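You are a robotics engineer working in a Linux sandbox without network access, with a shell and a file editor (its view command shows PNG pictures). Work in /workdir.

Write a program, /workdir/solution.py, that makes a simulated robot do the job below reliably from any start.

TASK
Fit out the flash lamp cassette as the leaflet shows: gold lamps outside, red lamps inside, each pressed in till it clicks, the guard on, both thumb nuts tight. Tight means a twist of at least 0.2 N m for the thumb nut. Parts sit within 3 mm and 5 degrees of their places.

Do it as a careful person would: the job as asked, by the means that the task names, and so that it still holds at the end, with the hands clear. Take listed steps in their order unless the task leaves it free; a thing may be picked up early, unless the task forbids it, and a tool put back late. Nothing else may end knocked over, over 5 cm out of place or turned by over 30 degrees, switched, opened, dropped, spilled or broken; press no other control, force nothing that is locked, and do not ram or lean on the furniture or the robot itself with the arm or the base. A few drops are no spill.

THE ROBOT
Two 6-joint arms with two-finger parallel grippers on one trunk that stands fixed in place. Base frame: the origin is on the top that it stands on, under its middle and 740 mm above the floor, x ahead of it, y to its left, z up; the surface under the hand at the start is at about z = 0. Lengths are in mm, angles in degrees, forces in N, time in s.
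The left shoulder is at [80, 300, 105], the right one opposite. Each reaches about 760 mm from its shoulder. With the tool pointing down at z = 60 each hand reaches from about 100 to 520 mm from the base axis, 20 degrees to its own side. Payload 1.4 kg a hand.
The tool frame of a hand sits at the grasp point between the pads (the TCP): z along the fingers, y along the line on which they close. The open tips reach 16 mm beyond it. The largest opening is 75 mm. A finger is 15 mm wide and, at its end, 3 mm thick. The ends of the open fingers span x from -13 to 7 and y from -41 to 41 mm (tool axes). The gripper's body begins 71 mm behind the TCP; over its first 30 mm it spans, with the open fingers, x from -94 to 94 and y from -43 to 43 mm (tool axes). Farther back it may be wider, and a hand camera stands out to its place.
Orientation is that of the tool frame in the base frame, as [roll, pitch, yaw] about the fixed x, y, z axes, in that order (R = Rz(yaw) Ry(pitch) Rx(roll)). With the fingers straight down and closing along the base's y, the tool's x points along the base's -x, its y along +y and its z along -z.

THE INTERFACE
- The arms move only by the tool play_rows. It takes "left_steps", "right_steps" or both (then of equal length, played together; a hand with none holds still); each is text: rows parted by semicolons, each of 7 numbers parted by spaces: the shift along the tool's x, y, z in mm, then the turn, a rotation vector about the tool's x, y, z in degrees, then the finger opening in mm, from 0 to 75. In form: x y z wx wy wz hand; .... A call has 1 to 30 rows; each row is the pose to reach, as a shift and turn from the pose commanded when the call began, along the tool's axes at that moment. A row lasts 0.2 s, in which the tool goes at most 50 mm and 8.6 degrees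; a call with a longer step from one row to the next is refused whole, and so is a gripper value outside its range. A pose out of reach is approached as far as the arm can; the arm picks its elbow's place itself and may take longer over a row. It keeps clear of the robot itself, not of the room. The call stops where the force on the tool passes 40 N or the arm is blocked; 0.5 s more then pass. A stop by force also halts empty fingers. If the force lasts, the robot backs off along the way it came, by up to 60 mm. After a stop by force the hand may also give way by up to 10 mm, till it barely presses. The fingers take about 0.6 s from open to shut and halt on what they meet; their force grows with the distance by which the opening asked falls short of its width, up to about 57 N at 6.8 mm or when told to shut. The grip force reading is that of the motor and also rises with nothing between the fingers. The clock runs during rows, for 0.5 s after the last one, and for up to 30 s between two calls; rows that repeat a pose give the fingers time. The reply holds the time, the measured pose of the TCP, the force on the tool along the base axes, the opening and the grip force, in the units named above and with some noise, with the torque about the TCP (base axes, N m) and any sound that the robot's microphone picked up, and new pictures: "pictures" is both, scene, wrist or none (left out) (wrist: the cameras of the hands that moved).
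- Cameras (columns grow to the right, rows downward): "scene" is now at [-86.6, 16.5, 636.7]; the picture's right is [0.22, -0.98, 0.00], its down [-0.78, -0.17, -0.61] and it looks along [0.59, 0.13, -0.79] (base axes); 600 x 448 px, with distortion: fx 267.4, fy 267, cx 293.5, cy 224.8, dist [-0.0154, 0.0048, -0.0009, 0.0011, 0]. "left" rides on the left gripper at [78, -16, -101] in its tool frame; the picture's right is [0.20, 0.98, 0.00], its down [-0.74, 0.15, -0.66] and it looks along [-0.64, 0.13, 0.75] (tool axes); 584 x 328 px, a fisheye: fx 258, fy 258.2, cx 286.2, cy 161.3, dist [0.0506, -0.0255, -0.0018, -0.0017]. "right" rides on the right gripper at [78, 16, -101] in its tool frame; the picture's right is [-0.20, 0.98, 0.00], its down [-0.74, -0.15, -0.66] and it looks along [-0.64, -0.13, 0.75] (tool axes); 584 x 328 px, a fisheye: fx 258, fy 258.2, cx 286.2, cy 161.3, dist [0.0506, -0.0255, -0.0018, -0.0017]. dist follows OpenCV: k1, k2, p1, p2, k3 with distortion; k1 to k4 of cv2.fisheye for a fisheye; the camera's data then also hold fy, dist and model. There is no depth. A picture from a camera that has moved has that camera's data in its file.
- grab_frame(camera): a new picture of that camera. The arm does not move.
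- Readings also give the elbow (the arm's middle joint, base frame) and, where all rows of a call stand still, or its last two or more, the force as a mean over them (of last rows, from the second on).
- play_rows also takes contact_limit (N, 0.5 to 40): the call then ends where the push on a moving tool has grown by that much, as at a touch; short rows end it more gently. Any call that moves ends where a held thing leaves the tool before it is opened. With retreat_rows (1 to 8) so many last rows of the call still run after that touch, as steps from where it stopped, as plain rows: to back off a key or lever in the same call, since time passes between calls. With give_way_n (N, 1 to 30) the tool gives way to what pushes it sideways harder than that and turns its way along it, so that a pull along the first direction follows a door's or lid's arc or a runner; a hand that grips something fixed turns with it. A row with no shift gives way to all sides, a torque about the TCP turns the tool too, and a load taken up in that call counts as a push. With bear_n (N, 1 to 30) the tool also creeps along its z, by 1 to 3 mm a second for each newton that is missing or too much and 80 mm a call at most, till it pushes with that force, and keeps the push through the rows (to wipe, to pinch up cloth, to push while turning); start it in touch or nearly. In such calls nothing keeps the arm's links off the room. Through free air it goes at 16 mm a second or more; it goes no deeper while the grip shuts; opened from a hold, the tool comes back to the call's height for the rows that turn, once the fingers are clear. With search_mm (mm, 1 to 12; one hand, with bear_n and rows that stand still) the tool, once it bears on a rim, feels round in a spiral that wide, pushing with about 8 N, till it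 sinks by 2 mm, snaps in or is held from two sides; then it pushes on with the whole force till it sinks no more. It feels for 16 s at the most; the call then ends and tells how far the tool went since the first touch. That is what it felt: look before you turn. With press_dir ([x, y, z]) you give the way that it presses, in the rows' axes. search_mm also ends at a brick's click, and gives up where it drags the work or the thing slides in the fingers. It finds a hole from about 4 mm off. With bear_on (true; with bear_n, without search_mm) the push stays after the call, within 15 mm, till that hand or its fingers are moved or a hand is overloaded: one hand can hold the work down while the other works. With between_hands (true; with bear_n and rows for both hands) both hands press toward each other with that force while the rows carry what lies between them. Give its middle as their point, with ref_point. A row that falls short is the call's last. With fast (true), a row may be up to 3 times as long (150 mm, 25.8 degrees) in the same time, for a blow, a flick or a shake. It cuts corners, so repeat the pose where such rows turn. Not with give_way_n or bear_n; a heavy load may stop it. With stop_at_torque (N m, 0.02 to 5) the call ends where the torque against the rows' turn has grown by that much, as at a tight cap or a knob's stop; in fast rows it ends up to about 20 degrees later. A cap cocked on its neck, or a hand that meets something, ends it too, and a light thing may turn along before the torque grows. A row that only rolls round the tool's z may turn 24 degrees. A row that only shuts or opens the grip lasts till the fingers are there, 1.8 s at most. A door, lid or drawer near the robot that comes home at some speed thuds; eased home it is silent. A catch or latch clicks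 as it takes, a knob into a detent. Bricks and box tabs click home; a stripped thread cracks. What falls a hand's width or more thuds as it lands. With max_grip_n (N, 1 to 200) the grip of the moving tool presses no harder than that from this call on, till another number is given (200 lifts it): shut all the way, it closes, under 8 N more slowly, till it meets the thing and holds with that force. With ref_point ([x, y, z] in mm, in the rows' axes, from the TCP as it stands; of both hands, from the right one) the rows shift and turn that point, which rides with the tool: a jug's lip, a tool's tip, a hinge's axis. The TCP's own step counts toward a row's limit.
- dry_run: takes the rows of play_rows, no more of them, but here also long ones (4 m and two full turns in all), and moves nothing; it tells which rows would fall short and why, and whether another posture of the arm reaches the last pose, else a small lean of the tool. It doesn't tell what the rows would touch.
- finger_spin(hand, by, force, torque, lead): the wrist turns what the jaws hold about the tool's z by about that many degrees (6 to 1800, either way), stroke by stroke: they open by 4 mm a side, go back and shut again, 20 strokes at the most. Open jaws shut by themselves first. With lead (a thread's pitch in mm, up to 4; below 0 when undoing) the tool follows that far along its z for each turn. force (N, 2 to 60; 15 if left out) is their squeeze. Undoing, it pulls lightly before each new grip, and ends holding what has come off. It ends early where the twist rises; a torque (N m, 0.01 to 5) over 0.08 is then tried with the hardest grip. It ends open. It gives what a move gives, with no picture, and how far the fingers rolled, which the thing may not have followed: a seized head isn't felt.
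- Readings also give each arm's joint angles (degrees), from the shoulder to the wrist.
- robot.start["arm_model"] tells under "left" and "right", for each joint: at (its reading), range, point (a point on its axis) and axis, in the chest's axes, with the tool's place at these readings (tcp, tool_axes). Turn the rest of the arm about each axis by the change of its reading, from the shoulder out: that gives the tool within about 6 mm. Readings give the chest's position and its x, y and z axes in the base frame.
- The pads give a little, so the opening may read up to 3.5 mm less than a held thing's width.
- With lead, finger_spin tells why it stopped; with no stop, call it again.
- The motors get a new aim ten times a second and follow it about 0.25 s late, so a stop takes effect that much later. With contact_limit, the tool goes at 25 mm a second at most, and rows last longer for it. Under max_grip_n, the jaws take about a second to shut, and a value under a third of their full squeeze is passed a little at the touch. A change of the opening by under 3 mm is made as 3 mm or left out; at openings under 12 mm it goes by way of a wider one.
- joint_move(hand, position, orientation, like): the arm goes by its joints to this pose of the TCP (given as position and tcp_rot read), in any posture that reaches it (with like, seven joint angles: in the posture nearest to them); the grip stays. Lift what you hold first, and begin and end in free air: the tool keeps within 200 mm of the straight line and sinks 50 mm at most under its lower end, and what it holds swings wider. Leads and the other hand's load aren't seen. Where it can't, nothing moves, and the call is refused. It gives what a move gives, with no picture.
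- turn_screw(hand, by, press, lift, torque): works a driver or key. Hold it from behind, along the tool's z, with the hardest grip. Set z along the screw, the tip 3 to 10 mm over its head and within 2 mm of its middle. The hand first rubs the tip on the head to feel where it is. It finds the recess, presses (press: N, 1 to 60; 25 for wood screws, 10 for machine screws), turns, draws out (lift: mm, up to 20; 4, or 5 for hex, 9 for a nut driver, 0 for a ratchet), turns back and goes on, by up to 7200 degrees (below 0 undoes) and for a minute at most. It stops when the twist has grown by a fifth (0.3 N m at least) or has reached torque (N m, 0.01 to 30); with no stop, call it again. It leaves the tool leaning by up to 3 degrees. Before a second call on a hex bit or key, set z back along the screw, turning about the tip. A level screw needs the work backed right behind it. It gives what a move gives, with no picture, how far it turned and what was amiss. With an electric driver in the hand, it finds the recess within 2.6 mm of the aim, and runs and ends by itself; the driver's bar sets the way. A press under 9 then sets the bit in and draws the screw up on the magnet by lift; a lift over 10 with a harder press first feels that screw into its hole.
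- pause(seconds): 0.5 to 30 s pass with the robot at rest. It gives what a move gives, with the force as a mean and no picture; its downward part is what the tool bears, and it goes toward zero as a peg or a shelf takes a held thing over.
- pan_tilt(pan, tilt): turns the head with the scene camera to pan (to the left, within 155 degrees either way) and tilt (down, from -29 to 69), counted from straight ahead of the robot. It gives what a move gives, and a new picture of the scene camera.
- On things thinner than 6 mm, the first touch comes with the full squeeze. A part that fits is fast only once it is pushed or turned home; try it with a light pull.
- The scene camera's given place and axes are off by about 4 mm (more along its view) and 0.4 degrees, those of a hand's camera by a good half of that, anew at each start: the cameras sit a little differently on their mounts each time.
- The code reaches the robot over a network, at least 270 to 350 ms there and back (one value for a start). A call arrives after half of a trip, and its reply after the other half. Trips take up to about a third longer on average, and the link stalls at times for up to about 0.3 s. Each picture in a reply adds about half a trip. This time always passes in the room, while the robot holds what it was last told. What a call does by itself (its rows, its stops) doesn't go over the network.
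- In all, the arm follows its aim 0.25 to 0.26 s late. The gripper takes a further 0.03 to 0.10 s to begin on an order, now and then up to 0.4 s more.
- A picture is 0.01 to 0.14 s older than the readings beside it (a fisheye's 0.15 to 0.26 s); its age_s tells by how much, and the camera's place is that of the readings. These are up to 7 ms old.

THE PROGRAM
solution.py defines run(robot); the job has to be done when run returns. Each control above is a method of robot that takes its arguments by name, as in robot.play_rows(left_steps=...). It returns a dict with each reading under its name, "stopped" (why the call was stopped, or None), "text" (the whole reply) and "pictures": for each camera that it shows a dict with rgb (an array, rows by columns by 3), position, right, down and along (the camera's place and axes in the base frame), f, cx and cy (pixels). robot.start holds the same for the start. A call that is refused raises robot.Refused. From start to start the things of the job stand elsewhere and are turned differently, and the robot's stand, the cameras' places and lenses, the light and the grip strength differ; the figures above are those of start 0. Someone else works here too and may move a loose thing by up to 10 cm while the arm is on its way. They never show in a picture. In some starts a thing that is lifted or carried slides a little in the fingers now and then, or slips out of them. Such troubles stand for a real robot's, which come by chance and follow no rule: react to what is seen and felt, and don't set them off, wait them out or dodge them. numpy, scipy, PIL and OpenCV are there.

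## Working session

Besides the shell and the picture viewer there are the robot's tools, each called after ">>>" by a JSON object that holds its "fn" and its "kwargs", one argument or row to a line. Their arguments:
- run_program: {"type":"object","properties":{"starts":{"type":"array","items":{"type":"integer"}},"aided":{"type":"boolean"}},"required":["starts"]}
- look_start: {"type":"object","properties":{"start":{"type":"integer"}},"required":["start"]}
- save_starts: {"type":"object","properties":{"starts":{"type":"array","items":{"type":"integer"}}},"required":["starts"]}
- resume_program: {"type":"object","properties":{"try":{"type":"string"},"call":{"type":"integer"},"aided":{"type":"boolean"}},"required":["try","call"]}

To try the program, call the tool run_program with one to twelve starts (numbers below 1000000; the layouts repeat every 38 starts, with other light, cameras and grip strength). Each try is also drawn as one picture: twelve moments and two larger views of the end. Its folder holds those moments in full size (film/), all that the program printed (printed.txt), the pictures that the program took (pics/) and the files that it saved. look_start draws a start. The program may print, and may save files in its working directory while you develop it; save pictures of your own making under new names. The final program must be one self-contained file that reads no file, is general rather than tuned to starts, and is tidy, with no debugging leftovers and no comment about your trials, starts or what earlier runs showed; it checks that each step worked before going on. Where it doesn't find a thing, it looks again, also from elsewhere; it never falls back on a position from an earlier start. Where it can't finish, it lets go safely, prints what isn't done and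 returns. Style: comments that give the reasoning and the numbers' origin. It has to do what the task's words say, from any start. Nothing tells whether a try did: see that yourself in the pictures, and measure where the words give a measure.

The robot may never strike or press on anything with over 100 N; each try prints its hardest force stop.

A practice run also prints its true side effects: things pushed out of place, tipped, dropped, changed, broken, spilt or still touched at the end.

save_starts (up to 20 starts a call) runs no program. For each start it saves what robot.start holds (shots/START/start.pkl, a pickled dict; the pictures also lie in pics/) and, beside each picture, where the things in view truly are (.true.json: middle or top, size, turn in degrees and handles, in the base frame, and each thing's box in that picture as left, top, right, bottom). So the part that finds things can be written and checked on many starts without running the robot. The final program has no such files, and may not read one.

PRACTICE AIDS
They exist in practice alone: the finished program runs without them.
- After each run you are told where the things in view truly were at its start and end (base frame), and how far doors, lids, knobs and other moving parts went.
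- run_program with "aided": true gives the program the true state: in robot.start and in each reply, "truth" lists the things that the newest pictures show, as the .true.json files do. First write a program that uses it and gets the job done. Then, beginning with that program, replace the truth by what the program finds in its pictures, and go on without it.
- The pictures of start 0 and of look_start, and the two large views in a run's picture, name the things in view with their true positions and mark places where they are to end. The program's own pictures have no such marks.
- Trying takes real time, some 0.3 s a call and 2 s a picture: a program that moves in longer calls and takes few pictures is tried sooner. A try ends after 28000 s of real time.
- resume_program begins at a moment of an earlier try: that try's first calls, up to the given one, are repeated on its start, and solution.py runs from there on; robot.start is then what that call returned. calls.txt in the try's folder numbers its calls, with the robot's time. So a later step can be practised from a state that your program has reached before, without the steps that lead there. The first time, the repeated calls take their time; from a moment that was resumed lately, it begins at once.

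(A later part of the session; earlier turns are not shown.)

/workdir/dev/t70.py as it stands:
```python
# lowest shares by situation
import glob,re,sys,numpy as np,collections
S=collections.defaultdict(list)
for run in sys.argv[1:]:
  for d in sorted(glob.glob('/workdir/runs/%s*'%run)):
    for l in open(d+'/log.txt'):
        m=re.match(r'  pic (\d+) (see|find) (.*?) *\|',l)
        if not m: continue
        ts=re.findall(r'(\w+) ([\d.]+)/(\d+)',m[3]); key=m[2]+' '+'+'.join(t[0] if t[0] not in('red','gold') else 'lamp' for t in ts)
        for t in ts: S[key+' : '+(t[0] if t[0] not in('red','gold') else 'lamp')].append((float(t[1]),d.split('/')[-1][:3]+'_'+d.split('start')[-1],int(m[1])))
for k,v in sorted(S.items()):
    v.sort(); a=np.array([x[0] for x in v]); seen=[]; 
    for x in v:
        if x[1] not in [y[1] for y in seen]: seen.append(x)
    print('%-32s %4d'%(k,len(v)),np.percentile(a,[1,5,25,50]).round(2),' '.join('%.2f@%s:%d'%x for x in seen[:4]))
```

>>> {"fn": "run_program", "kwargs": {
  "starts": [214,215,216,217,218,219,220,221,222,223,224,225],
  "aided": true
}}

```text
start 214: the program ran to its end; ended at 938 s after 311 calls; force stops 0; side effects: none; picture: runs/041_start214/film.png
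truly, at the start (base frame, mm): lamp cassette middle [429.0, 168.0, 27.0], turned -1.0 degrees; lamp guard middle [450.0, 496.0, 10.0], turned -77.0 degrees; quartz lamp middle [328.0, -274.0, 9.0], turned -81.0 degrees; quartz lamp middle [233.0, -153.0, 9.0], turned -68.0 degrees; quartz lamp middle [387.0, -181.0, 9.0], turned -89.0 degrees; quartz lamp middle [560.0, -271.0, 9.0], turned -88.0 degrees; quartz lamp middle [490.0, -211.0, 9.0], turned 109.0 degrees; thumb nut middle [249.0, 504.0, 9.0], turned 66.0 degrees; thumb nut middle [182.0, 166.0, 9.0], turned -64.0 degrees; parts bin middle [719.0, -460.0, 38.0], turned -86.0 degrees; leaflet middle [705.0, 5.0, 133.0], turned -85.0 degrees
truly, at the end (base frame, mm): lamp cassette middle [429.0, 168.0, 27.0], turned -1.0 degrees; lamp guard middle [428.0, 168.0, 50.0], turned 180.0 degrees; quartz lamp middle [430.0, 244.0, 24.0], turned -1.0 degrees; quartz lamp middle [429.0, 168.0, 24.0], turned -1.0 degrees; quartz lamp middle [429.0, 206.0, 24.0], turned -1.0 degrees; quartz lamp middle [428.0, 130.0, 24.0], turned -1.0 degrees; quartz lamp middle [428.0, 92.0, 24.0], turned 179.0 degrees; thumb nut middle [554.0, 166.0, 53.0], turned 84.0 degrees; thumb nut middle [304.0, 169.0, 53.0], turned 9.0 degrees
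The cassette is fitted out.

start 215: the program ran to its end; ended at 911 s after 305 calls; force stops 0; side effects: none; picture: runs/041_start215/film.png
truly, at the start (base frame, mm): lamp cassette middle [355.0, 247.0, 27.0], turned -91.0 degrees; lamp guard middle [448.0, 634.0, 10.0], turned -52.0 degrees; quartz lamp middle [352.0, -60.0, 9.0], turned -86.0 degrees; quartz lamp middle [143.0, 142.0, 9.0], turned 76.0 degrees; quartz lamp middle [612.0, -175.0, 9.0], turned -72.0 degrees; quartz lamp middle [442.0, -22.0, 9.0], turned 106.0 degrees; quartz lamp middle [185.0, -131.0, 9.0], turned 131.0 degrees; thumb nut middle [165.0, 373.0, 9.0], turned -73.0 degrees; thumb nut middle [315.0, 434.0, 9.0], turned -108.0 degrees; terminal block middle [666.0, -358.0, 12.0], turned 98.0 degrees; terminal block middle [718.0, -350.0, 12.0], turned 91.0 degrees; parts bin middle [719.0, -360.0, 38.0], turned -86.0 degrees; terminal block middle [770.0, -366.0, 12.0], turned 97.0 degrees
truly, at the end (base frame, mm): lamp cassette middle [355.0, 247.0, 27.0], turned -91.0 degrees; lamp guard middle [356.0, 246.0, 50.0], turned -91.0 degrees; quartz lamp middle [279.0, 249.0, 24.0], turned -91.0 degrees; quartz lamp middle [355.0, 247.0, 24.0], turned -91.0 degrees; quartz lamp middle [317.0, 248.0, 24.0], turned -92.0 degrees; quartz lamp middle [393.0, 246.0, 24.0], turned -91.0 degrees; quartz lamp middle [431.0, 245.0, 24.0], turned 89.0 degrees; thumb nut middle [358.0, 372.0, 53.0], turned -52.0 degrees; thumb nut middle [352.0, 122.0, 53.0], turned 175.0 degrees
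The cassette is fitted out.

start 216: the program ran to its end; ended at 842 s after 281 calls; force stops 0; side effects: none; picture: runs/041_start216/film.png
truly, at the start (base frame, mm): lamp cassette middle [342.0, 207.0, 27.0], turned -161.0 degrees; lamp guard middle [529.0, 535.0, 10.0], turned 177.0 degrees; quartz lamp middle [290.0, -75.0, 9.0], turned -100.0 degrees; quartz lamp middle [108.0, -50.0, 9.0], turned -112.0 degrees; quartz lamp middle [365.0, -125.0, 9.0], turned -101.0 degrees; quartz lamp middle [487.0, -190.0, 9.0], turned 90.0 degrees; quartz lamp middle [443.0, -132.0, 9.0], turned -93.0 degrees; thumb nut middle [273.0, 441.0, 9.0], turned -117.0 degrees; thumb nut middle [203.0, 446.0, 9.0], turned -84.0 degrees; terminal block middle [666.0, -358.0, 12.0], turned 98.0 degrees; terminal block middle [718.0, -350.0, 12.0], turned 91.0 degrees; parts bin middle [719.0, -360.0, 38.0], turned -86.0 degrees; terminal block middle [770.0, -366.0, 12.0], turned 97.0 degrees
truly, at the end (base frame, mm): lamp cassette middle [342.0, 207.0, 27.0], turned -161.0 degrees; lamp guard middle [343.0, 206.0, 50.0], turned 19.0 degrees; quartz lamp middle [367.0, 135.0, 24.0], turned 19.0 degrees; quartz lamp middle [342.0, 207.0, 24.0], turned 19.0 degrees; quartz lamp middle [355.0, 171.0, 24.0], turned 19.0 degrees; quartz lamp middle [330.0, 243.0, 24.0], turned -161.0 degrees; quartz lamp middle [317.0, 279.0, 24.0], turned 19.0 degrees; thumb nut middle [224.0, 166.0, 53.0], turned -76.0 degrees; thumb nut middle [460.0, 247.0, 53.0], turned -19.0 degrees
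The cassette is fitted out.

start 217: the program ran to its end; ended at 982 s after 334 calls; force stops 0; side effects: none; picture: runs/041_start217/film.png
truly, at the start (base frame, mm): lamp cassette middle [393.0, 142.0, 27.0], turned -5.0 degrees; lamp guard middle [280.0, 613.0, 10.0], turned -149.0 degrees; quartz lamp middle [122.0, 14.0, 9.0], turned -86.0 degrees; quartz lamp middle [345.0, -209.0, 9.0], turned 71.0 degrees; quartz lamp middle [635.0, -151.0, 9.0], turned 72.0 degrees; quartz lamp middle [515.0, -100.0, 9.0], turned -92.0 degrees; quartz lamp middle [448.0, -143.0, 9.0], turned -97.0 degrees; thumb nut middle [309.0, 390.0, 9.0], turned 171.0 degrees; thumb nut middle [141.0, 231.0, 9.0], turned 77.0 degrees; leaflet middle [662.0, 272.0, 133.0], turned -90.0 degrees; terminal block middle [666.0, -358.0, 12.0], turned 98.0 degrees; terminal block middle [718.0, -350.0, 12.0], turned 91.0 degrees; parts bin middle [719.0, -360.0, 38.0], turned -86.0 degrees; terminal block middle [770.0, -366.0, 12.0], turned 97.0 degrees
truly, at the end (base frame, mm): lamp cassette middle [393.0, 142.0, 27.0], turned -5.0 degrees; lamp guard middle [392.0, 142.0, 50.0], turned -5.0 degrees; quartz lamp middle [400.0, 218.0, 24.0], turned -5.0 degrees; quartz lamp middle [393.0, 142.0, 24.0], turned 175.0 degrees; quartz lamp middle [390.0, 104.0, 24.0], turned -5.0 degrees; quartz lamp middle [396.0, 180.0, 24.0], turned -5.0 degrees; quartz lamp middle [387.0, 66.0, 24.0], turned 175.0 degrees; thumb nut middle [518.0, 132.0, 53.0], turned 180.0 degrees; thumb nut middle [269.0, 152.0, 53.0], turned 130.0 degrees
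Trying again: the red lamp is not where it should be.
The cassette is fitted out.

start 218: the program ran to its end; ended at 863 s after 275 calls; force stops 0; side effects: none; picture: runs/041_start218/film.png
truly, at the start (base frame, mm): lamp cassette middle [428.0, 123.0, 27.0], turned -81.0 degrees; lamp guard middle [393.0, 486.0, 10.0], turned -6.0 degrees; quartz lamp middle [188.0, 1.0, 9.0], turned 125.0 degrees; quartz lamp middle [241.0, -249.0, 9.0], turned -101.0 degrees; quartz lamp middle [350.0, -239.0, 9.0], turned -62.0 degrees; quartz lamp middle [608.0, -212.0, 9.0], turned -53.0 degrees; quartz lamp middle [462.0, -177.0, 9.0], turned -102.0 degrees; thumb nut middle [372.0, 322.0, 9.0], turned -69.0 degrees; leaflet middle [721.0, 124.0, 133.0], turned -94.0 degrees; parts bin middle [719.0, -460.0, 38.0], turned -86.0 degrees
truly, at the end (base frame, mm): lamp cassette middle [428.0, 123.0, 27.0], turned -81.0 degrees; lamp guard middle [428.0, 123.0, 50.0], turned -80.0 degrees; quartz lamp middle [503.0, 136.0, 24.0], turned 99.0 degrees; quartz lamp middle [465.0, 129.0, 24.0], turned -81.0 degrees; quartz lamp middle [428.0, 123.0, 24.0], turned 100.0 degrees; quartz lamp middle [390.0, 117.0, 24.0], turned 99.0 degrees; quartz lamp middle [353.0, 111.0, 24.0], turned -81.0 degrees; thumb nut middle [448.0, 0.0, 53.0], turned -41.0 degrees; thumb nut middle [407.0, 247.0, 53.0], turned 31.0 degrees
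The cassette is fitted out.

start 219: the program ran to its end; ended at 1128 s after 379 calls; force stops 0; side effects: none; picture: runs/041_start219/film.png
truly, at the start (base frame, mm): lamp cassette middle [393.0, 71.0, 27.0], turned 179.0 degrees; lamp guard middle [423.0, 389.0, 10.0], turned 96.0 degrees; quartz lamp middle [322.0, -274.0, 9.0], turned 80.0 degrees; quartz lamp middle [142.0, -103.0, 9.0], turned 123.0 degrees; quartz lamp middle [382.0, -232.0, 9.0], turned -92.0 degrees; quartz lamp middle [524.0, -209.0, 9.0], turned -79.0 degrees; quartz lamp middle [439.0, -289.0, 9.0], turned 101.0 degrees; thumb nut middle [234.0, 368.0, 9.0], turned 48.0 degrees; thumb nut middle [389.0, 212.0, 9.0], turned -94.0 degrees; leaflet middle [717.0, 97.0, 133.0], turned -91.0 degrees; parts bin middle [719.0, -460.0, 38.0], turned -86.0 degrees
truly, at the end (base frame, mm): lamp cassette middle [393.0, 72.0, 27.0], turned 179.0 degrees; lamp guard middle [392.0, 72.0, 50.0], turned -1.0 degrees; quartz lamp middle [392.0, -4.0, 24.0], turned -1.0 degrees; quartz lamp middle [393.0, 72.0, 24.0], turned -1.0 degrees; quartz lamp middle [392.0, 34.0, 24.0], turned 179.0 degrees; quartz lamp middle [393.0, 110.0, 24.0], turned -1.0 degrees; quartz lamp middle [394.0, 148.0, 24.0], turned 179.0 degrees; thumb nut middle [268.0, 73.0, 53.0], turned 114.0 degrees; thumb nut middle [518.0, 70.0, 53.0], turned 114.0 degrees
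Trying again: the gold lamp has slipped out of the fingers.
Trying again: the thumb nut is not between the fingers.
Trying again: the thumb nut is not where it should be.
The cassette is fitted out.

start 220: the program ran to its end; ended at 831 s after 275 calls; force stops 0; side effects: none; picture: runs/041_start220/film.png
truly, at the start (base frame, mm): lamp cassette middle [316.0, -25.0, 27.0], turned 11.0 degrees; lamp guard middle [291.0, 341.0, 10.0], turned -10.0 degrees; quartz lamp middle [341.0, -338.0, 9.0], turned -86.0 degrees; quartz lamp middle [232.0, -329.0, 9.0], turned -97.0 degrees; quartz lamp middle [409.0, -279.0, 9.0], turned -89.0 degrees; quartz lamp middle [512.0, -309.0, 9.0], turned -79.0 degrees; quartz lamp middle [454.0, -314.0, 9.0], turned -86.0 degrees; thumb nut middle [97.0, 49.0, 9.0], turned 177.0 degrees; thumb nut middle [530.0, 178.0, 9.0], turned -93.0 degrees; leaflet middle [686.0, -105.0, 133.0], turned -90.0 degrees; terminal block middle [666.0, -558.0, 12.0], turned 98.0 degrees; terminal block middle [666.0, 559.0, 12.0], turned 95.0 degrees; terminal block middle [718.0, -550.0, 12.0], turned 91.0 degrees; parts bin middle [719.0, -560.0, 38.0], turned -86.0 degrees; terminal block middle [719.0, 565.0, 12.0], turned 92.0 degrees; parts bin middle [719.0, 560.0, 38.0], turned -86.0 degrees
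truly, at the end (base frame, mm): lamp cassette middle [316.0, -25.0, 27.0], turned 11.0 degrees; lamp guard middle [316.0, -25.0, 50.0], turned 12.0 degrees; quartz lamp middle [331.0, -99.0, 24.0], turned 11.0 degrees; quartz lamp middle [316.0, -25.0, 24.0], turned 11.0 degrees; quartz lamp middle [323.0, -62.0, 24.0], turned -169.0 degrees; quartz lamp middle [308.0, 12.0, 24.0], turned 11.0 degrees; quartz lamp middle [301.0, 50.0, 24.0], turned -169.0 degrees; thumb nut middle [193.0, -49.0, 53.0], turned -8.0 degrees; thumb nut middle [438.0, 0.0, 53.0], turned -82.0 degrees; terminal block middle [666.0, -558.0, 12.0], turned 98.0 degrees
The cassette is fitted out.

start 221: the program ran to its end; ended at 821 s after 270 calls; force stops 0; side effects: none; picture: runs/041_start221/film.png
truly, at the start (base frame, mm): lamp cassette middle [362.0, 143.0, 27.0], turned -98.0 degrees; lamp guard middle [384.0, 450.0, 10.0], turned -92.0 degrees; quartz lamp middle [265.0, -144.0, 9.0], turned -88.0 degrees; quartz lamp middle [227.0, -140.0, 9.0], turned -92.0 degrees; quartz lamp middle [347.0, -260.0, 9.0], turned -113.0 degrees; quartz lamp middle [546.0, -200.0, 9.0], turned 173.0 degrees; quartz lamp middle [132.0, -132.0, 9.0], turned 84.0 degrees; thumb nut middle [177.0, 284.0, 9.0], turned 161.0 degrees; thumb nut middle [57.0, 473.0, 9.0], turned -142.0 degrees; terminal block middle [616.0, -408.0, 12.0], turned 98.0 degrees; leaflet middle [655.0, 158.0, 133.0], turned -88.0 degrees; terminal block middle [668.0, -400.0, 12.0], turned 91.0 degrees; parts bin middle [669.0, -410.0, 38.0], turned -86.0 degrees
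truly, at the end (base frame, mm): lamp cassette middle [362.0, 143.0, 27.0], turned -98.0 degrees; lamp guard middle [362.0, 143.0, 50.0], turned -97.0 degrees; quartz lamp middle [286.0, 153.0, 24.0], turned -98.0 degrees; quartz lamp middle [399.0, 138.0, 24.0], turned -98.0 degrees; quartz lamp middle [324.0, 148.0, 24.0], turned -98.0 degrees; quartz lamp middle [362.0, 143.0, 24.0], turned -97.0 degrees; quartz lamp middle [437.0, 133.0, 24.0], turned 82.0 degrees; thumb nut middle [378.0, 267.0, 53.0], turned 176.0 degrees; thumb nut middle [345.0, 19.0, 53.0], turned -106.0 degrees; terminal block middle [616.0, -408.0, 12.0], turned 98.0 degrees; terminal block middle [616.0, 709.0, 12.0], turned 95.0 degrees
The cassette is fitted out.

start 222: the program ran to its end; ended at 852 s after 291 calls; force stops 0; side effects: none; picture: runs/041_start222/film.png
truly, at the start (base frame, mm): lamp cassette middle [370.0, 67.0, 27.0], turned 14.0 degrees; lamp guard middle [446.0, 493.0, 10.0], turned -170.0 degrees; quartz lamp middle [323.0, -234.0, 9.0], turned -82.0 degrees; quartz lamp middle [208.0, -349.0, 9.0], turned 64.0 degrees; quartz lamp middle [411.0, -299.0, 9.0], turned -90.0 degrees; quartz lamp middle [611.0, -185.0, 9.0], turned -5.0 degrees; quartz lamp middle [465.0, -213.0, 9.0], turned -96.0 degrees; thumb nut middle [376.0, 298.0, 9.0], turned 71.0 degrees; thumb nut middle [372.0, 246.0, 9.0], turned -18.0 degrees; leaflet middle [658.0, 62.0, 133.0], turned -90.0 degrees; terminal block middle [666.0, -508.0, 12.0], turned 98.0 degrees; terminal block middle [718.0, -500.0, 12.0], turned 91.0 degrees; parts bin middle [719.0, -510.0, 38.0], turned -86.0 degrees
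truly, at the end (base frame, mm): lamp cassette middle [370.0, 68.0, 27.0], turned 14.0 degrees; lamp guard middle [370.0, 67.0, 50.0], turned 14.0 degrees; quartz lamp middle [389.0, -6.0, 24.0], turned -166.0 degrees; quartz lamp middle [379.0, 31.0, 24.0], turned 14.0 degrees; quartz lamp middle [370.0, 68.0, 24.0], turned -166.0 degrees; quartz lamp middle [361.0, 104.0, 24.0], turned 14.0 degrees; quartz lamp middle [351.0, 141.0, 24.0], turned -166.0 degrees; thumb nut middle [249.0, 37.0, 53.0], turned 121.0 degrees; thumb nut middle [491.0, 98.0, 53.0], turned 7.0 degrees
The cassette is fitted out.

start 223: the program ran to its end; ended at 890 s after 303 calls; force stops 0; side effects: none; picture: runs/041_start223/film.png
truly, at the start (base frame, mm): lamp cassette middle [434.0, 79.0, 27.0], turned -101.0 degrees; lamp guard middle [451.0, 404.0, 10.0], turned 81.0 degrees; quartz lamp middle [329.0, -243.0, 9.0], turned -86.0 degrees; quartz lamp middle [235.0, -263.0, 9.0], turned -104.0 degrees; quartz lamp middle [132.0, -103.0, 9.0], turned -8.0 degrees; quartz lamp middle [561.0, -215.0, 9.0], turned -65.0 degrees; quartz lamp middle [400.0, -263.0, 9.0], turned -94.0 degrees; thumb nut middle [279.0, 267.0, 9.0], turned -122.0 degrees; thumb nut middle [255.0, 91.0, 9.0], turned 29.0 degrees; leaflet middle [698.0, 151.0, 133.0], turned -94.0 degrees; terminal block middle [666.0, -508.0, 12.0], turned 98.0 degrees; terminal block middle [718.0, -500.0, 12.0], turned 91.0 degrees; parts bin middle [719.0, -510.0, 38.0], turned -86.0 degrees; terminal block middle [770.0, -516.0, 12.0], turned 97.0 degrees
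truly, at the end (base frame, mm): lamp cassette middle [434.0, 79.0, 27.0], turned -101.0 degrees; lamp guard middle [434.0, 78.0, 50.0], turned 79.0 degrees; quartz lamp middle [509.0, 64.0, 24.0], turned -102.0 degrees; quartz lamp middle [471.0, 71.0, 24.0], turned -102.0 degrees; quartz lamp middle [434.0, 79.0, 24.0], turned -102.0 degrees; quartz lamp middle [397.0, 86.0, 24.0], turned 79.0 degrees; quartz lamp middle [360.0, 94.0, 24.0], turned -101.0 degrees; thumb nut middle [459.0, 201.0, 53.0], turned -54.0 degrees; thumb nut middle [409.0, -44.0, 53.0], turned 131.0 degrees
Trying again: the red lamp is not where it should be.
The cassette is fitted out.

start 224: the program ran to its end; ended at 890 s after 295 calls; force stops 0; side effects: none; picture: runs/041_start224/film.png
truly, at the start (base frame, mm): lamp cassette middle [413.0, -26.0, 27.0], turned 4.0 degrees; lamp guard middle [357.0, 365.0, 10.0], turned 70.0 degrees; quartz lamp middle [269.0, -333.0, 9.0], turned -94.0 degrees; quartz lamp middle [137.0, -49.0, 9.0], turned 80.0 degrees; quartz lamp middle [360.0, -315.0, 9.0], turned -69.0 degrees; quartz lamp middle [573.0, -364.0, 9.0], turned -48.0 degrees; quartz lamp middle [445.0, -306.0, 9.0], turned -87.0 degrees; thumb nut middle [443.0, 167.0, 9.0], turned 9.0 degrees; thumb nut middle [180.0, 210.0, 9.0], turned -138.0 degrees; terminal block middle [666.0, -558.0, 12.0], turned 98.0 degrees; terminal block middle [666.0, 559.0, 12.0], turned 95.0 degrees; leaflet middle [680.0, -8.0, 133.0], turned -87.0 degrees; terminal block middle [718.0, -550.0, 12.0], turned 91.0 degrees; parts bin middle [719.0, -560.0, 38.0], turned -86.0 degrees; terminal block middle [719.0, 565.0, 12.0], turned 92.0 degrees; parts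 bin middle [719.0, 560.0, 38.0], turned -86.0 degrees
truly, at the end (base frame, mm): lamp cassette middle [413.0, -26.0, 27.0], turned 4.0 degrees; lamp guard middle [414.0, -27.0, 50.0], turned 4.0 degrees; quartz lamp middle [418.0, -102.0, 24.0], turned -176.0 degrees; quartz lamp middle [413.0, -26.0, 24.0], turned 4.0 degrees; quartz lamp middle [416.0, -64.0, 24.0], turned 4.0 degrees; quartz lamp middle [410.0, 11.0, 24.0], turned 4.0 degrees; quartz lamp middle [408.0, 49.0, 24.0], turned -176.0 degrees; thumb nut middle [538.0, -18.0, 53.0], turned 23.0 degrees; thumb nut middle [288.0, -35.0, 53.0], turned -110.0 degrees; terminal block middle [666.0, -558.0, 12.0], turned 98.0 degrees
The cassette is fitted out.

start 225: the program ran to its end; ended at 832 s after 281 calls; force stops 0; side effects: none; picture: runs/041_start225/film.png
truly, at the start (base frame, mm): lamp cassette middle [275.0, 129.0, 27.0], turned 178.0 degrees; lamp guard middle [438.0, 450.0, 10.0], turned -87.0 degrees; quartz lamp middle [329.0, -144.0, 9.0], turned -77.0 degrees; quartz lamp middle [270.0, -208.0, 9.0], turned -92.0 degrees; quartz lamp middle [222.0, -184.0, 9.0], turned -90.0 degrees; quartz lamp middle [445.0, -302.0, 9.0], turned 65.0 degrees; quartz lamp middle [545.0, -205.0, 9.0], turned -80.0 degrees; thumb nut middle [156.0, 275.0, 9.0], turned -57.0 degrees; thumb nut middle [236.0, 285.0, 9.0], turned -10.0 degrees; leaflet middle [711.0, 204.0, 133.0], turned -90.0 degrees; parts bin middle [719.0, -460.0, 38.0], turned -86.0 degrees
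truly, at the end (base frame, mm): lamp cassette middle [275.0, 129.0, 27.0], turned 178.0 degrees; lamp guard middle [274.0, 129.0, 50.0], turned 179.0 degrees; quartz lamp middle [277.0, 205.0, 24.0], turned -2.0 degrees; quartz lamp middle [276.0, 167.0, 24.0], turned -2.0 degrees; quartz lamp middle [275.0, 129.0, 24.0], turned -2.0 degrees; quartz lamp middle [274.0, 91.0, 24.0], turned -1.0 degrees; quartz lamp middle [273.0, 53.0, 24.0], turned 178.0 degrees; thumb nut middle [150.0, 132.0, 53.0], turned -62.0 degrees; thumb nut middle [400.0, 125.0, 53.0], turned -57.0 degrees; terminal block middle [666.0, -458.0, 12.0], turned 98.0 degrees
The cassette is fitted out.
```

```bash
cd /workdir; python3 dev/sm.py 041 | sed 's/\(x \)\{4,\}/xxxx.. /g'; python3 dev/t70.py 041 2>&1 | cut -c1-130; grep -h "^hints" runs/041*/log.txt | awk '{k=$2; v=$3; if(k=="askew"){k=$2$3; v=$4}; a[k]=a[k]" "v} END{for(k in a) print k, a[k]}' | while read k r; do echo $k $(echo $r | tr ' ' '\n' | sort -n | head -6); done
```

```text
041_start214 tips -0.7..0.8 reL(0.0) z1/1 c1@12 | reL(0.3) z3/12 z2/3 c1@12 | reR(0.6) z2/2 c1@15 | goL(0.7) z2/6 z2/6 z3/5 c1@30 | goR(0.1) z2/3 c1@9 | guL(0.0) z-1/0 | nuL(2.7) z-0 t0.32 | nuL(0.0) z0 t0.41 |
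041_start215 tips -0.7..2.1 reL(0.0) z4/2 c1@12 | reL(0.0) z2/2 c1@18 | reR>(2.4) reL(0.0) z1/2 c1@12 | goL(0.1) z2/2 c1@18 | goL(0.0) z1/3 c1@12 | guL(0.2) z-0/0 | nuL(0.0) z4 z-1 t0.35 | nuL(0.0) z-0 t0.40 |
041_start216 tips -0.9..1.2 reL(0.0) z1/2 c1@12 | reL(0.0) z2/1 c1@9 | reR>(1.7) reL(0.0) z1/2 c1@12 | goL(0.0) z2/3 c1@18 | goL(0.2) z3/2 c1@15 | guL(2.3) z-0/0 | nuL(0.0) z-0 t0.44 | nuL(0.1) z0 t0.44 |
041_start217 tips -1.5..1.1 reL(0.4) !![the red lamp is not where it should be]@58 reL(0.1) z2/2 c1@18 | reL(1.8) z2/5 c1@24 | reR>(2.1) reL(0.0) reR(0.7) reR(0.3) z2/1 c1@21 | goL(0.0) z2/1 c1@15 | goR(0.0) z1/4 c1@18 | guL(0.0) z-1/-0 | nuL(1.6) z-0 t0.45 | nuL(0.2) z0 t0.33 |
041_start218 tips -1.2..0.2 reR(0.2) z3/1 c1@18 | reL(0.2) z2/2 c1@21 | reR(0.4) z3/2 c1@15 | goL(0.0) z2/2 c1@18 | goR(0.0) z1/2 c1@12 | guL(0.0) z-1/-0 | nuL(1.4) z-2 t0.33 | nuL(0.0) z-1 t0.37 |
041_start219 tips -1.7..0.6 reR(0.0) z2/3 c1@18 | reR(0.0) z1/2 c1@12 | reR(0.1) z3/1 c1@18 | goR(0.0) z2/2 c1@15 | goR(0.4) !![the gold lamp has slipped out of the fingers]@245 goR(0.4) z2/1 c1@12 | guL(0.0) z-1/0 | nuL(0.0) z2 z2 !![the thumb nut is not between the fingers]@396 !![the thumb nut is not where it should be]@404 nuL(0.0) z1 t0.37 | nuL>(3.3) nuL>(5.0) nuL>(3.3) nuL(1.6) z-2 t0.39 |
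041_start220 tips -0.9..1.7 reR(0.0) z1/2 c1@15 | reR(0.0) z1/3 c1@18 | reR(0.0) z1/3 c1@15 | goR(0.0) z1/2 c1@15 | goR(0.0) z2/3 c1@18 | guL(0.0) z-1/-0 | nuR(0.2) z0 t0.44 | nuL(1.4) z-1 t0.38 |
041_start221 tips -1.0..2.8 reR(0.0) z2/-0 c1@12 | reL(0.0) z2/2 c1@21 | reR(0.0) z2/3 c1@21 | goL(0.0) z2/2 c1@15 | goL(0.0) z1/3 c1@15 | guL(0.0) z-1/-0 | nuL(0.1) z-1 t0.37 | nuL(0.1) z-0 t0.40 |
041_start222 tips -0.9..0.3 reR(0.0) reR(0.3) z2/1 c1@21 | reR(0.0) z2/4 c1@18 | reR(0.5) z1/4 c1@33 | goR(0.0) z2/3 c1@12 | goR(0.1) z2/4 c1@15 | guL(0.0) z-1/-0 | nuL(0.0) z-1 t0.36 | nuL(0.9) z-1 t0.43 |
041_start223 tips -1.1..0.9 reL(0.0) z2/3 c1@21 | reR(0.2) !![the red lamp is not where it should be]@101 reL(0.0) z2/2 c1@24 | reR(0.1) z3/3 c1@21 | goR(0.4) goR(1.9) z2/-0 c1@24 | goR(0.0) z1/2 c1@18 | guL(0.0) z-0/-0 | nuR(0.2) z-1 t0.36 | nuL(0.1) z-1 t0.30 |
041_start224 tips -0.5..0.9 reR(0.0) z2/3 c1@15 | reR(0.0) z2/3 c1@18 | reR(0.0) z1/3 c1@15 | goR(0.0) z1/3 c1@21 | goR(0.0) z2/3 c1@15 | guL(2.3) z-0/-0 | nuL(0.2) z-1 t0.38 | nuR(3.7) z-1 t0.41 |
041_start225 tips -1.6..0.7 reL(0.0) z2/1 c1@15 | reL(0.0) z1/2 c1@12 | reR(0.0) z2/3 c1@18 | goL(0.0) z0/2 c1@12 | goR(0.1) goR(0.9) z2/5 c1@24 | guL(2.0) z-0/0 | nuL(0.0) z-0 t0.37 | nuL(0.5) z-0 t0.42 |
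find cass : cass                   24 [0.74 0.74 0.85 0.87] 0.74@041_214:2 0.74@041_224:5 0.76@041_217:2 0.78@041_220:5
find guar : guar                   12 [0.97 0.97 0.99 0.99] 0.97@041_216:53 0.97@041_220:43 0.99@041_214:57 0.99@041_215:53
find lamp : lamp                   72 [0.84 0.92 0.96 0.98] 0.83@041_215:36 0.84@041_219:49 0.92@041_217:43 0.93@041_220:29
find nut : nut                     29 [0.86 0.93 0.98 1.  ] 0.83@041_219:107 0.93@041_214:65 0.93@041_220:71 0.96@041_224:76
see cass : cass                    49 [0.35 0.73 0.78 0.89] 0.00@041_219:47 0.72@041_214:6 0.73@041_223:7 0.73@041_224:6
see cass+guar : cass               74 [0.71 0.76 0.78 0.82] 0.69@041_219:84 0.72@041_224:50 0.75@041_217:63 0.75@041_220:48
see cass+guar : guar               74 [0.66 0.72 0.82 0.87] 0.59@041_219:106 0.68@041_224:54 0.70@041_222:62 0.74@041_214:64
see cass+guar+nut : cass          473 [0.38 0.43 0.63 0.72] 0.32@041_214:97 0.35@041_220:65 0.39@041_217:104 0.39@041_221:100
see cass+guar+nut : guar          473 [0.54 0.56 0.68 0.76] 0.37@041_224:108 0.52@041_219:80 0.55@041_217:96 0.59@041_214:92
see cass+guar+nut : nut           473 [0.7  0.8  0.92 0.96] 0.05@041_219:81 0.59@041_220:58 0.74@041_218:94 0.76@041_224:108
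see cass+lamp : cass              320 [0.65 0.71 0.78 0.82] 0.60@041_216:51 0.63@041_220:35 0.65@041_224:37 0.67@041_217:50
see cass+lamp : lamp              320 [0.42 0.59 0.73 0.82] 0.39@041_214:18 0.39@041_223:18 0.40@041_217:23 0.43@041_215:11
see fing+fing : fing               48 [0.82 0.92 0.97 1.  ] 0.76@041_223:0 0.89@041_219:0 0.92@041_216:0 0.92@041_222:0
see guar : guar                    24 [0.87 0.89 0.93 0.94] 0.87@041_224:47 0.89@041_216:54 0.92@041_215:55 0.93@041_218:47
see lamp : lamp                   141 [0.   0.52 0.93 0.96] 0.00@041_217:34 0.00@041_225:43 0.01@041_223:39 0.33@041_222:9
see nut : nut                      57 [0.36 0.84 0.96 1.  ] 0.15@041_219:83 0.85@041_222:86 0.90@041_225:86 0.93@041_214:67
guard 0.69 0.69 0.72 0.74 0.74 0.75
gold 0.85 0.87 0.91 0.93 0.93 0.93
nut 0.84 0.86 0.91 0.95 0.96 0.97
askewnut 1.00
red 0.77 0.78 0.78 0.89 0.89 0.90
cassette 0.61 0.62 0.62 0.66 0.66 0.67
askewgold 1.00
```

```bash
cd /workdir && ls && wc -l src/* && cat dev/final.sh && sed -n 40,75p runs/041_start217/log.txt | cut -c1-220
```

```text
__pycache__
dev
dump.py
pics
runs
shots
solution.py
src
start0
v
   115 src/a_geometry.py
   172 src/b_shapes.py
   211 src/c_vision.py
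    93 src/d_linkage.py
   155 src/e_filter.py
    69 src/f_arm.py
   150 src/g_motion.py
   223 src/h_parts.py
    93 src/i_bench.py
   200 src/j_plan.py
   493 src/k_job.py
  1974 total
# final build: no DEV lines, no devtools
cd /workdir; cat src/[a-y]_*.py | grep -v '# DEV$' > solution.py
python3 - <<'P'
import ast,re,builtins,collections
s=open('/workdir/solution.py').read(); t=ast.parse(s)
print(len(s.splitlines()),'lines; long:',[(i+1,len(l)) for i,l in enumerate(s.splitlines()) if len(l)>120])
words=collections.Counter(re.findall(r'[A-Za-z_]\w*',re.sub(r'(?s)""".*?"""|#[^\n]*','',s)))
defs={n.name for n in ast.walk(t) if isinstance(n,(ast.FunctionDef,ast.ClassDef))}|{n.id for n in ast.walk(t) if isinstance(n,ast.Name) and isinstance(n.ctx,ast.Store)}|{n.attr for n in ast.walk(t) if isinstance(n,ast.Attribute) and isinstance(n.ctx,ast.Store)}|{a.arg for a in ast.walk(t) if isinstance(a,ast.arg)}|{(a.asname or a.name) for n in ast.walk(t) if isinstance(n,(ast.Import,ast.ImportFrom)) for a in n.names}|{h.name for h in ast.walk(t) if isinstance(h,ast.ExceptHandler)}
print('used once:',[d for d in defs if d and words[d]==1])
print('undefined:',{n.id for n in ast.walk(t) if isinstance(n,ast.Name)}-defs-set(dir(builtins)))
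print('suspect:',re.findall(r'.*\b(?:DEV|truth|open\(|pickle|trial|debug|TODO)\b.*',s))
P
stock: cassette 0.82 [378. 146.] leaflet 0.82 [564. 278.]
   gold 0.99 120,19 gold 0.80 441,-134 guard 0.53 270,631 guard 0.52 255,649 nut 1.00 300,391 nut 1.00 135,232 red 0.83 342,-200 red 0.79 507,-95 red 0.72 624,-143
  [  60.2] l 24 [374.6 -78.8  90.8] F [ 1.7 -2.3  1.2] w 75.0 g 0 tw -0.00    
hints red 0.90
find red 0.99 shape 0 93
  pic 008 find red 0.99/95 | red [ 345 -209    9]/71/0 err [-2.4  4.   0. ]
  [  62.3] l  3 [375.5 -78.1  89.9] F [-0.4  0.5 -0.5] w 30.4 g 0 tw 0.03    
PLAN red left home cost 0.4 {'_pitch': 25.0, '_roll': 6.0, '_back': 42.0} [ 342.6 -205. ] -> [390.8 146.6] 0.0
  [  66.6] l 13 [ 358.8 -148.4   41.3] F [-0.3 -0.5  0.2] w 30.4 g 0 tw -0.01    
  pic 009 see red 0.98/138 | red [ 345 -209    9]/71/0 err [-2.1  4.4  0.1]
  [  70.5] l 14 [ 358.4 -159.    19.3] F [ 2.7 -2.8  2. ] w 30.4 g 0 tw 0.03    
  [  72.2] l  3 [ 357.7 -158.8   19. ] F [-0.3  0.7  0.4] w 11.0 g 56 tw 0.01    
  tips at 0.0
  pic 010 see red 0.97/72 | red [ 347 -209    9]/71/0 err [-3.9  3.8  0. ]
  [  74.3] l  5 [ 356.1 -145.9   34. ] F [ 2.1 -2.8 -0.8] w 11.0 g 56 tw 0.04    
  [  76.2] l  5 [ 356.9 -145.1   96.7] F [-2.8  3.  -2.9] w 11.0 g 56 tw 0.01    
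  [  80.5] l 17 [341.9 148.2  93.7] F [ 1.4 -1.7  0.1] w 11.0 g 56 tw 0.01    
  pic 011 see cass 0.87/186 red 0.42/72 |  red in cass [-1.3  2.9 83. ] tilt 2 err [ 1.4 -1.   0.4]
  pic 012 see red 0.40/73 | red in cass [-1.3  2.9 83. ] tilt 2 err [ 1.4 -1.   0.4]
TROUBLE the red lamp is not where it should be
  [  84.1] l 12 [341.  146.5 103.7] F [ 0.6 -1.2 -0.6] w 11.0 g 56 tw -0.01    
  [  86.0] l  5 [329.4 145.1 124.1] F [ 0.2  0.7 -2.5] w 11.0 g 56 tw 0.00    
  [  87.6] l  4 [329.1 144.2 125.2] F [ 0.8 -0.  -0.8] w 11.0 g 56 tw -0.02    
  [  91.8] l 16 [ 315.5 -131.6   98.5] F [-1.5  2.  -1. ] w 11.0 g 56 tw 0.02    
  [  93.7] l  5 [ 310.4 -123.9   37.9] F [ 3.5 -5.3  0.3] w 11.0 g 56 tw 0.04    
  [  95.7] l  6 [ 313.6 -132.9   20.1] F [ 1.2 -1.6  1.2] w 11.0 g 56 tw 0.05    
  [  97.3] l  3 [ 315.1 -134.8   20.1] F [ 2.6 -3.1  1.3] w 30.1 g 0 tw -0.01    
  [  99.2] l  5 [ 316.3 -124.9   41.4] F [ 1.1 -2.1 -0.9] w 30.1 g 0 tw -0.00    
  [ 101.1] l  5 [ 316.8 -123.1   93.8] F [-0.3  0.5 -1.8] w 30.1 g 0 tw 0.01    
  [ 103.2] l  6 [314.3 -73.8  99.9] F [-0.6  0.7 -0.7] w 74.8 g 0 tw -0.01    
hints red 0.97
find red 0.97 shape 0 111
  pic 013 find red 0.97/117 | red [ 304 -185    9]/74/0 err [-1.1  4.6  0. ]
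  [ 105.3] l  3 [314.6 -73.4  98.6] F [-0.2  0.3  0.1] w 29.9 g 0 tw 0.00    
PLAN red left home cost 0.1 {'_pitch': 15.0, '_roll': 0.0, '_back': 42.0} [ 302.9 -180.4] -> [390.9 146.1] 0.0
  [ 109.6] l 13 [ 317.8 -128.5   40.5] F [ 0.6 -1.4 -0.1] w 29.9 g 0 tw -0.02    
```

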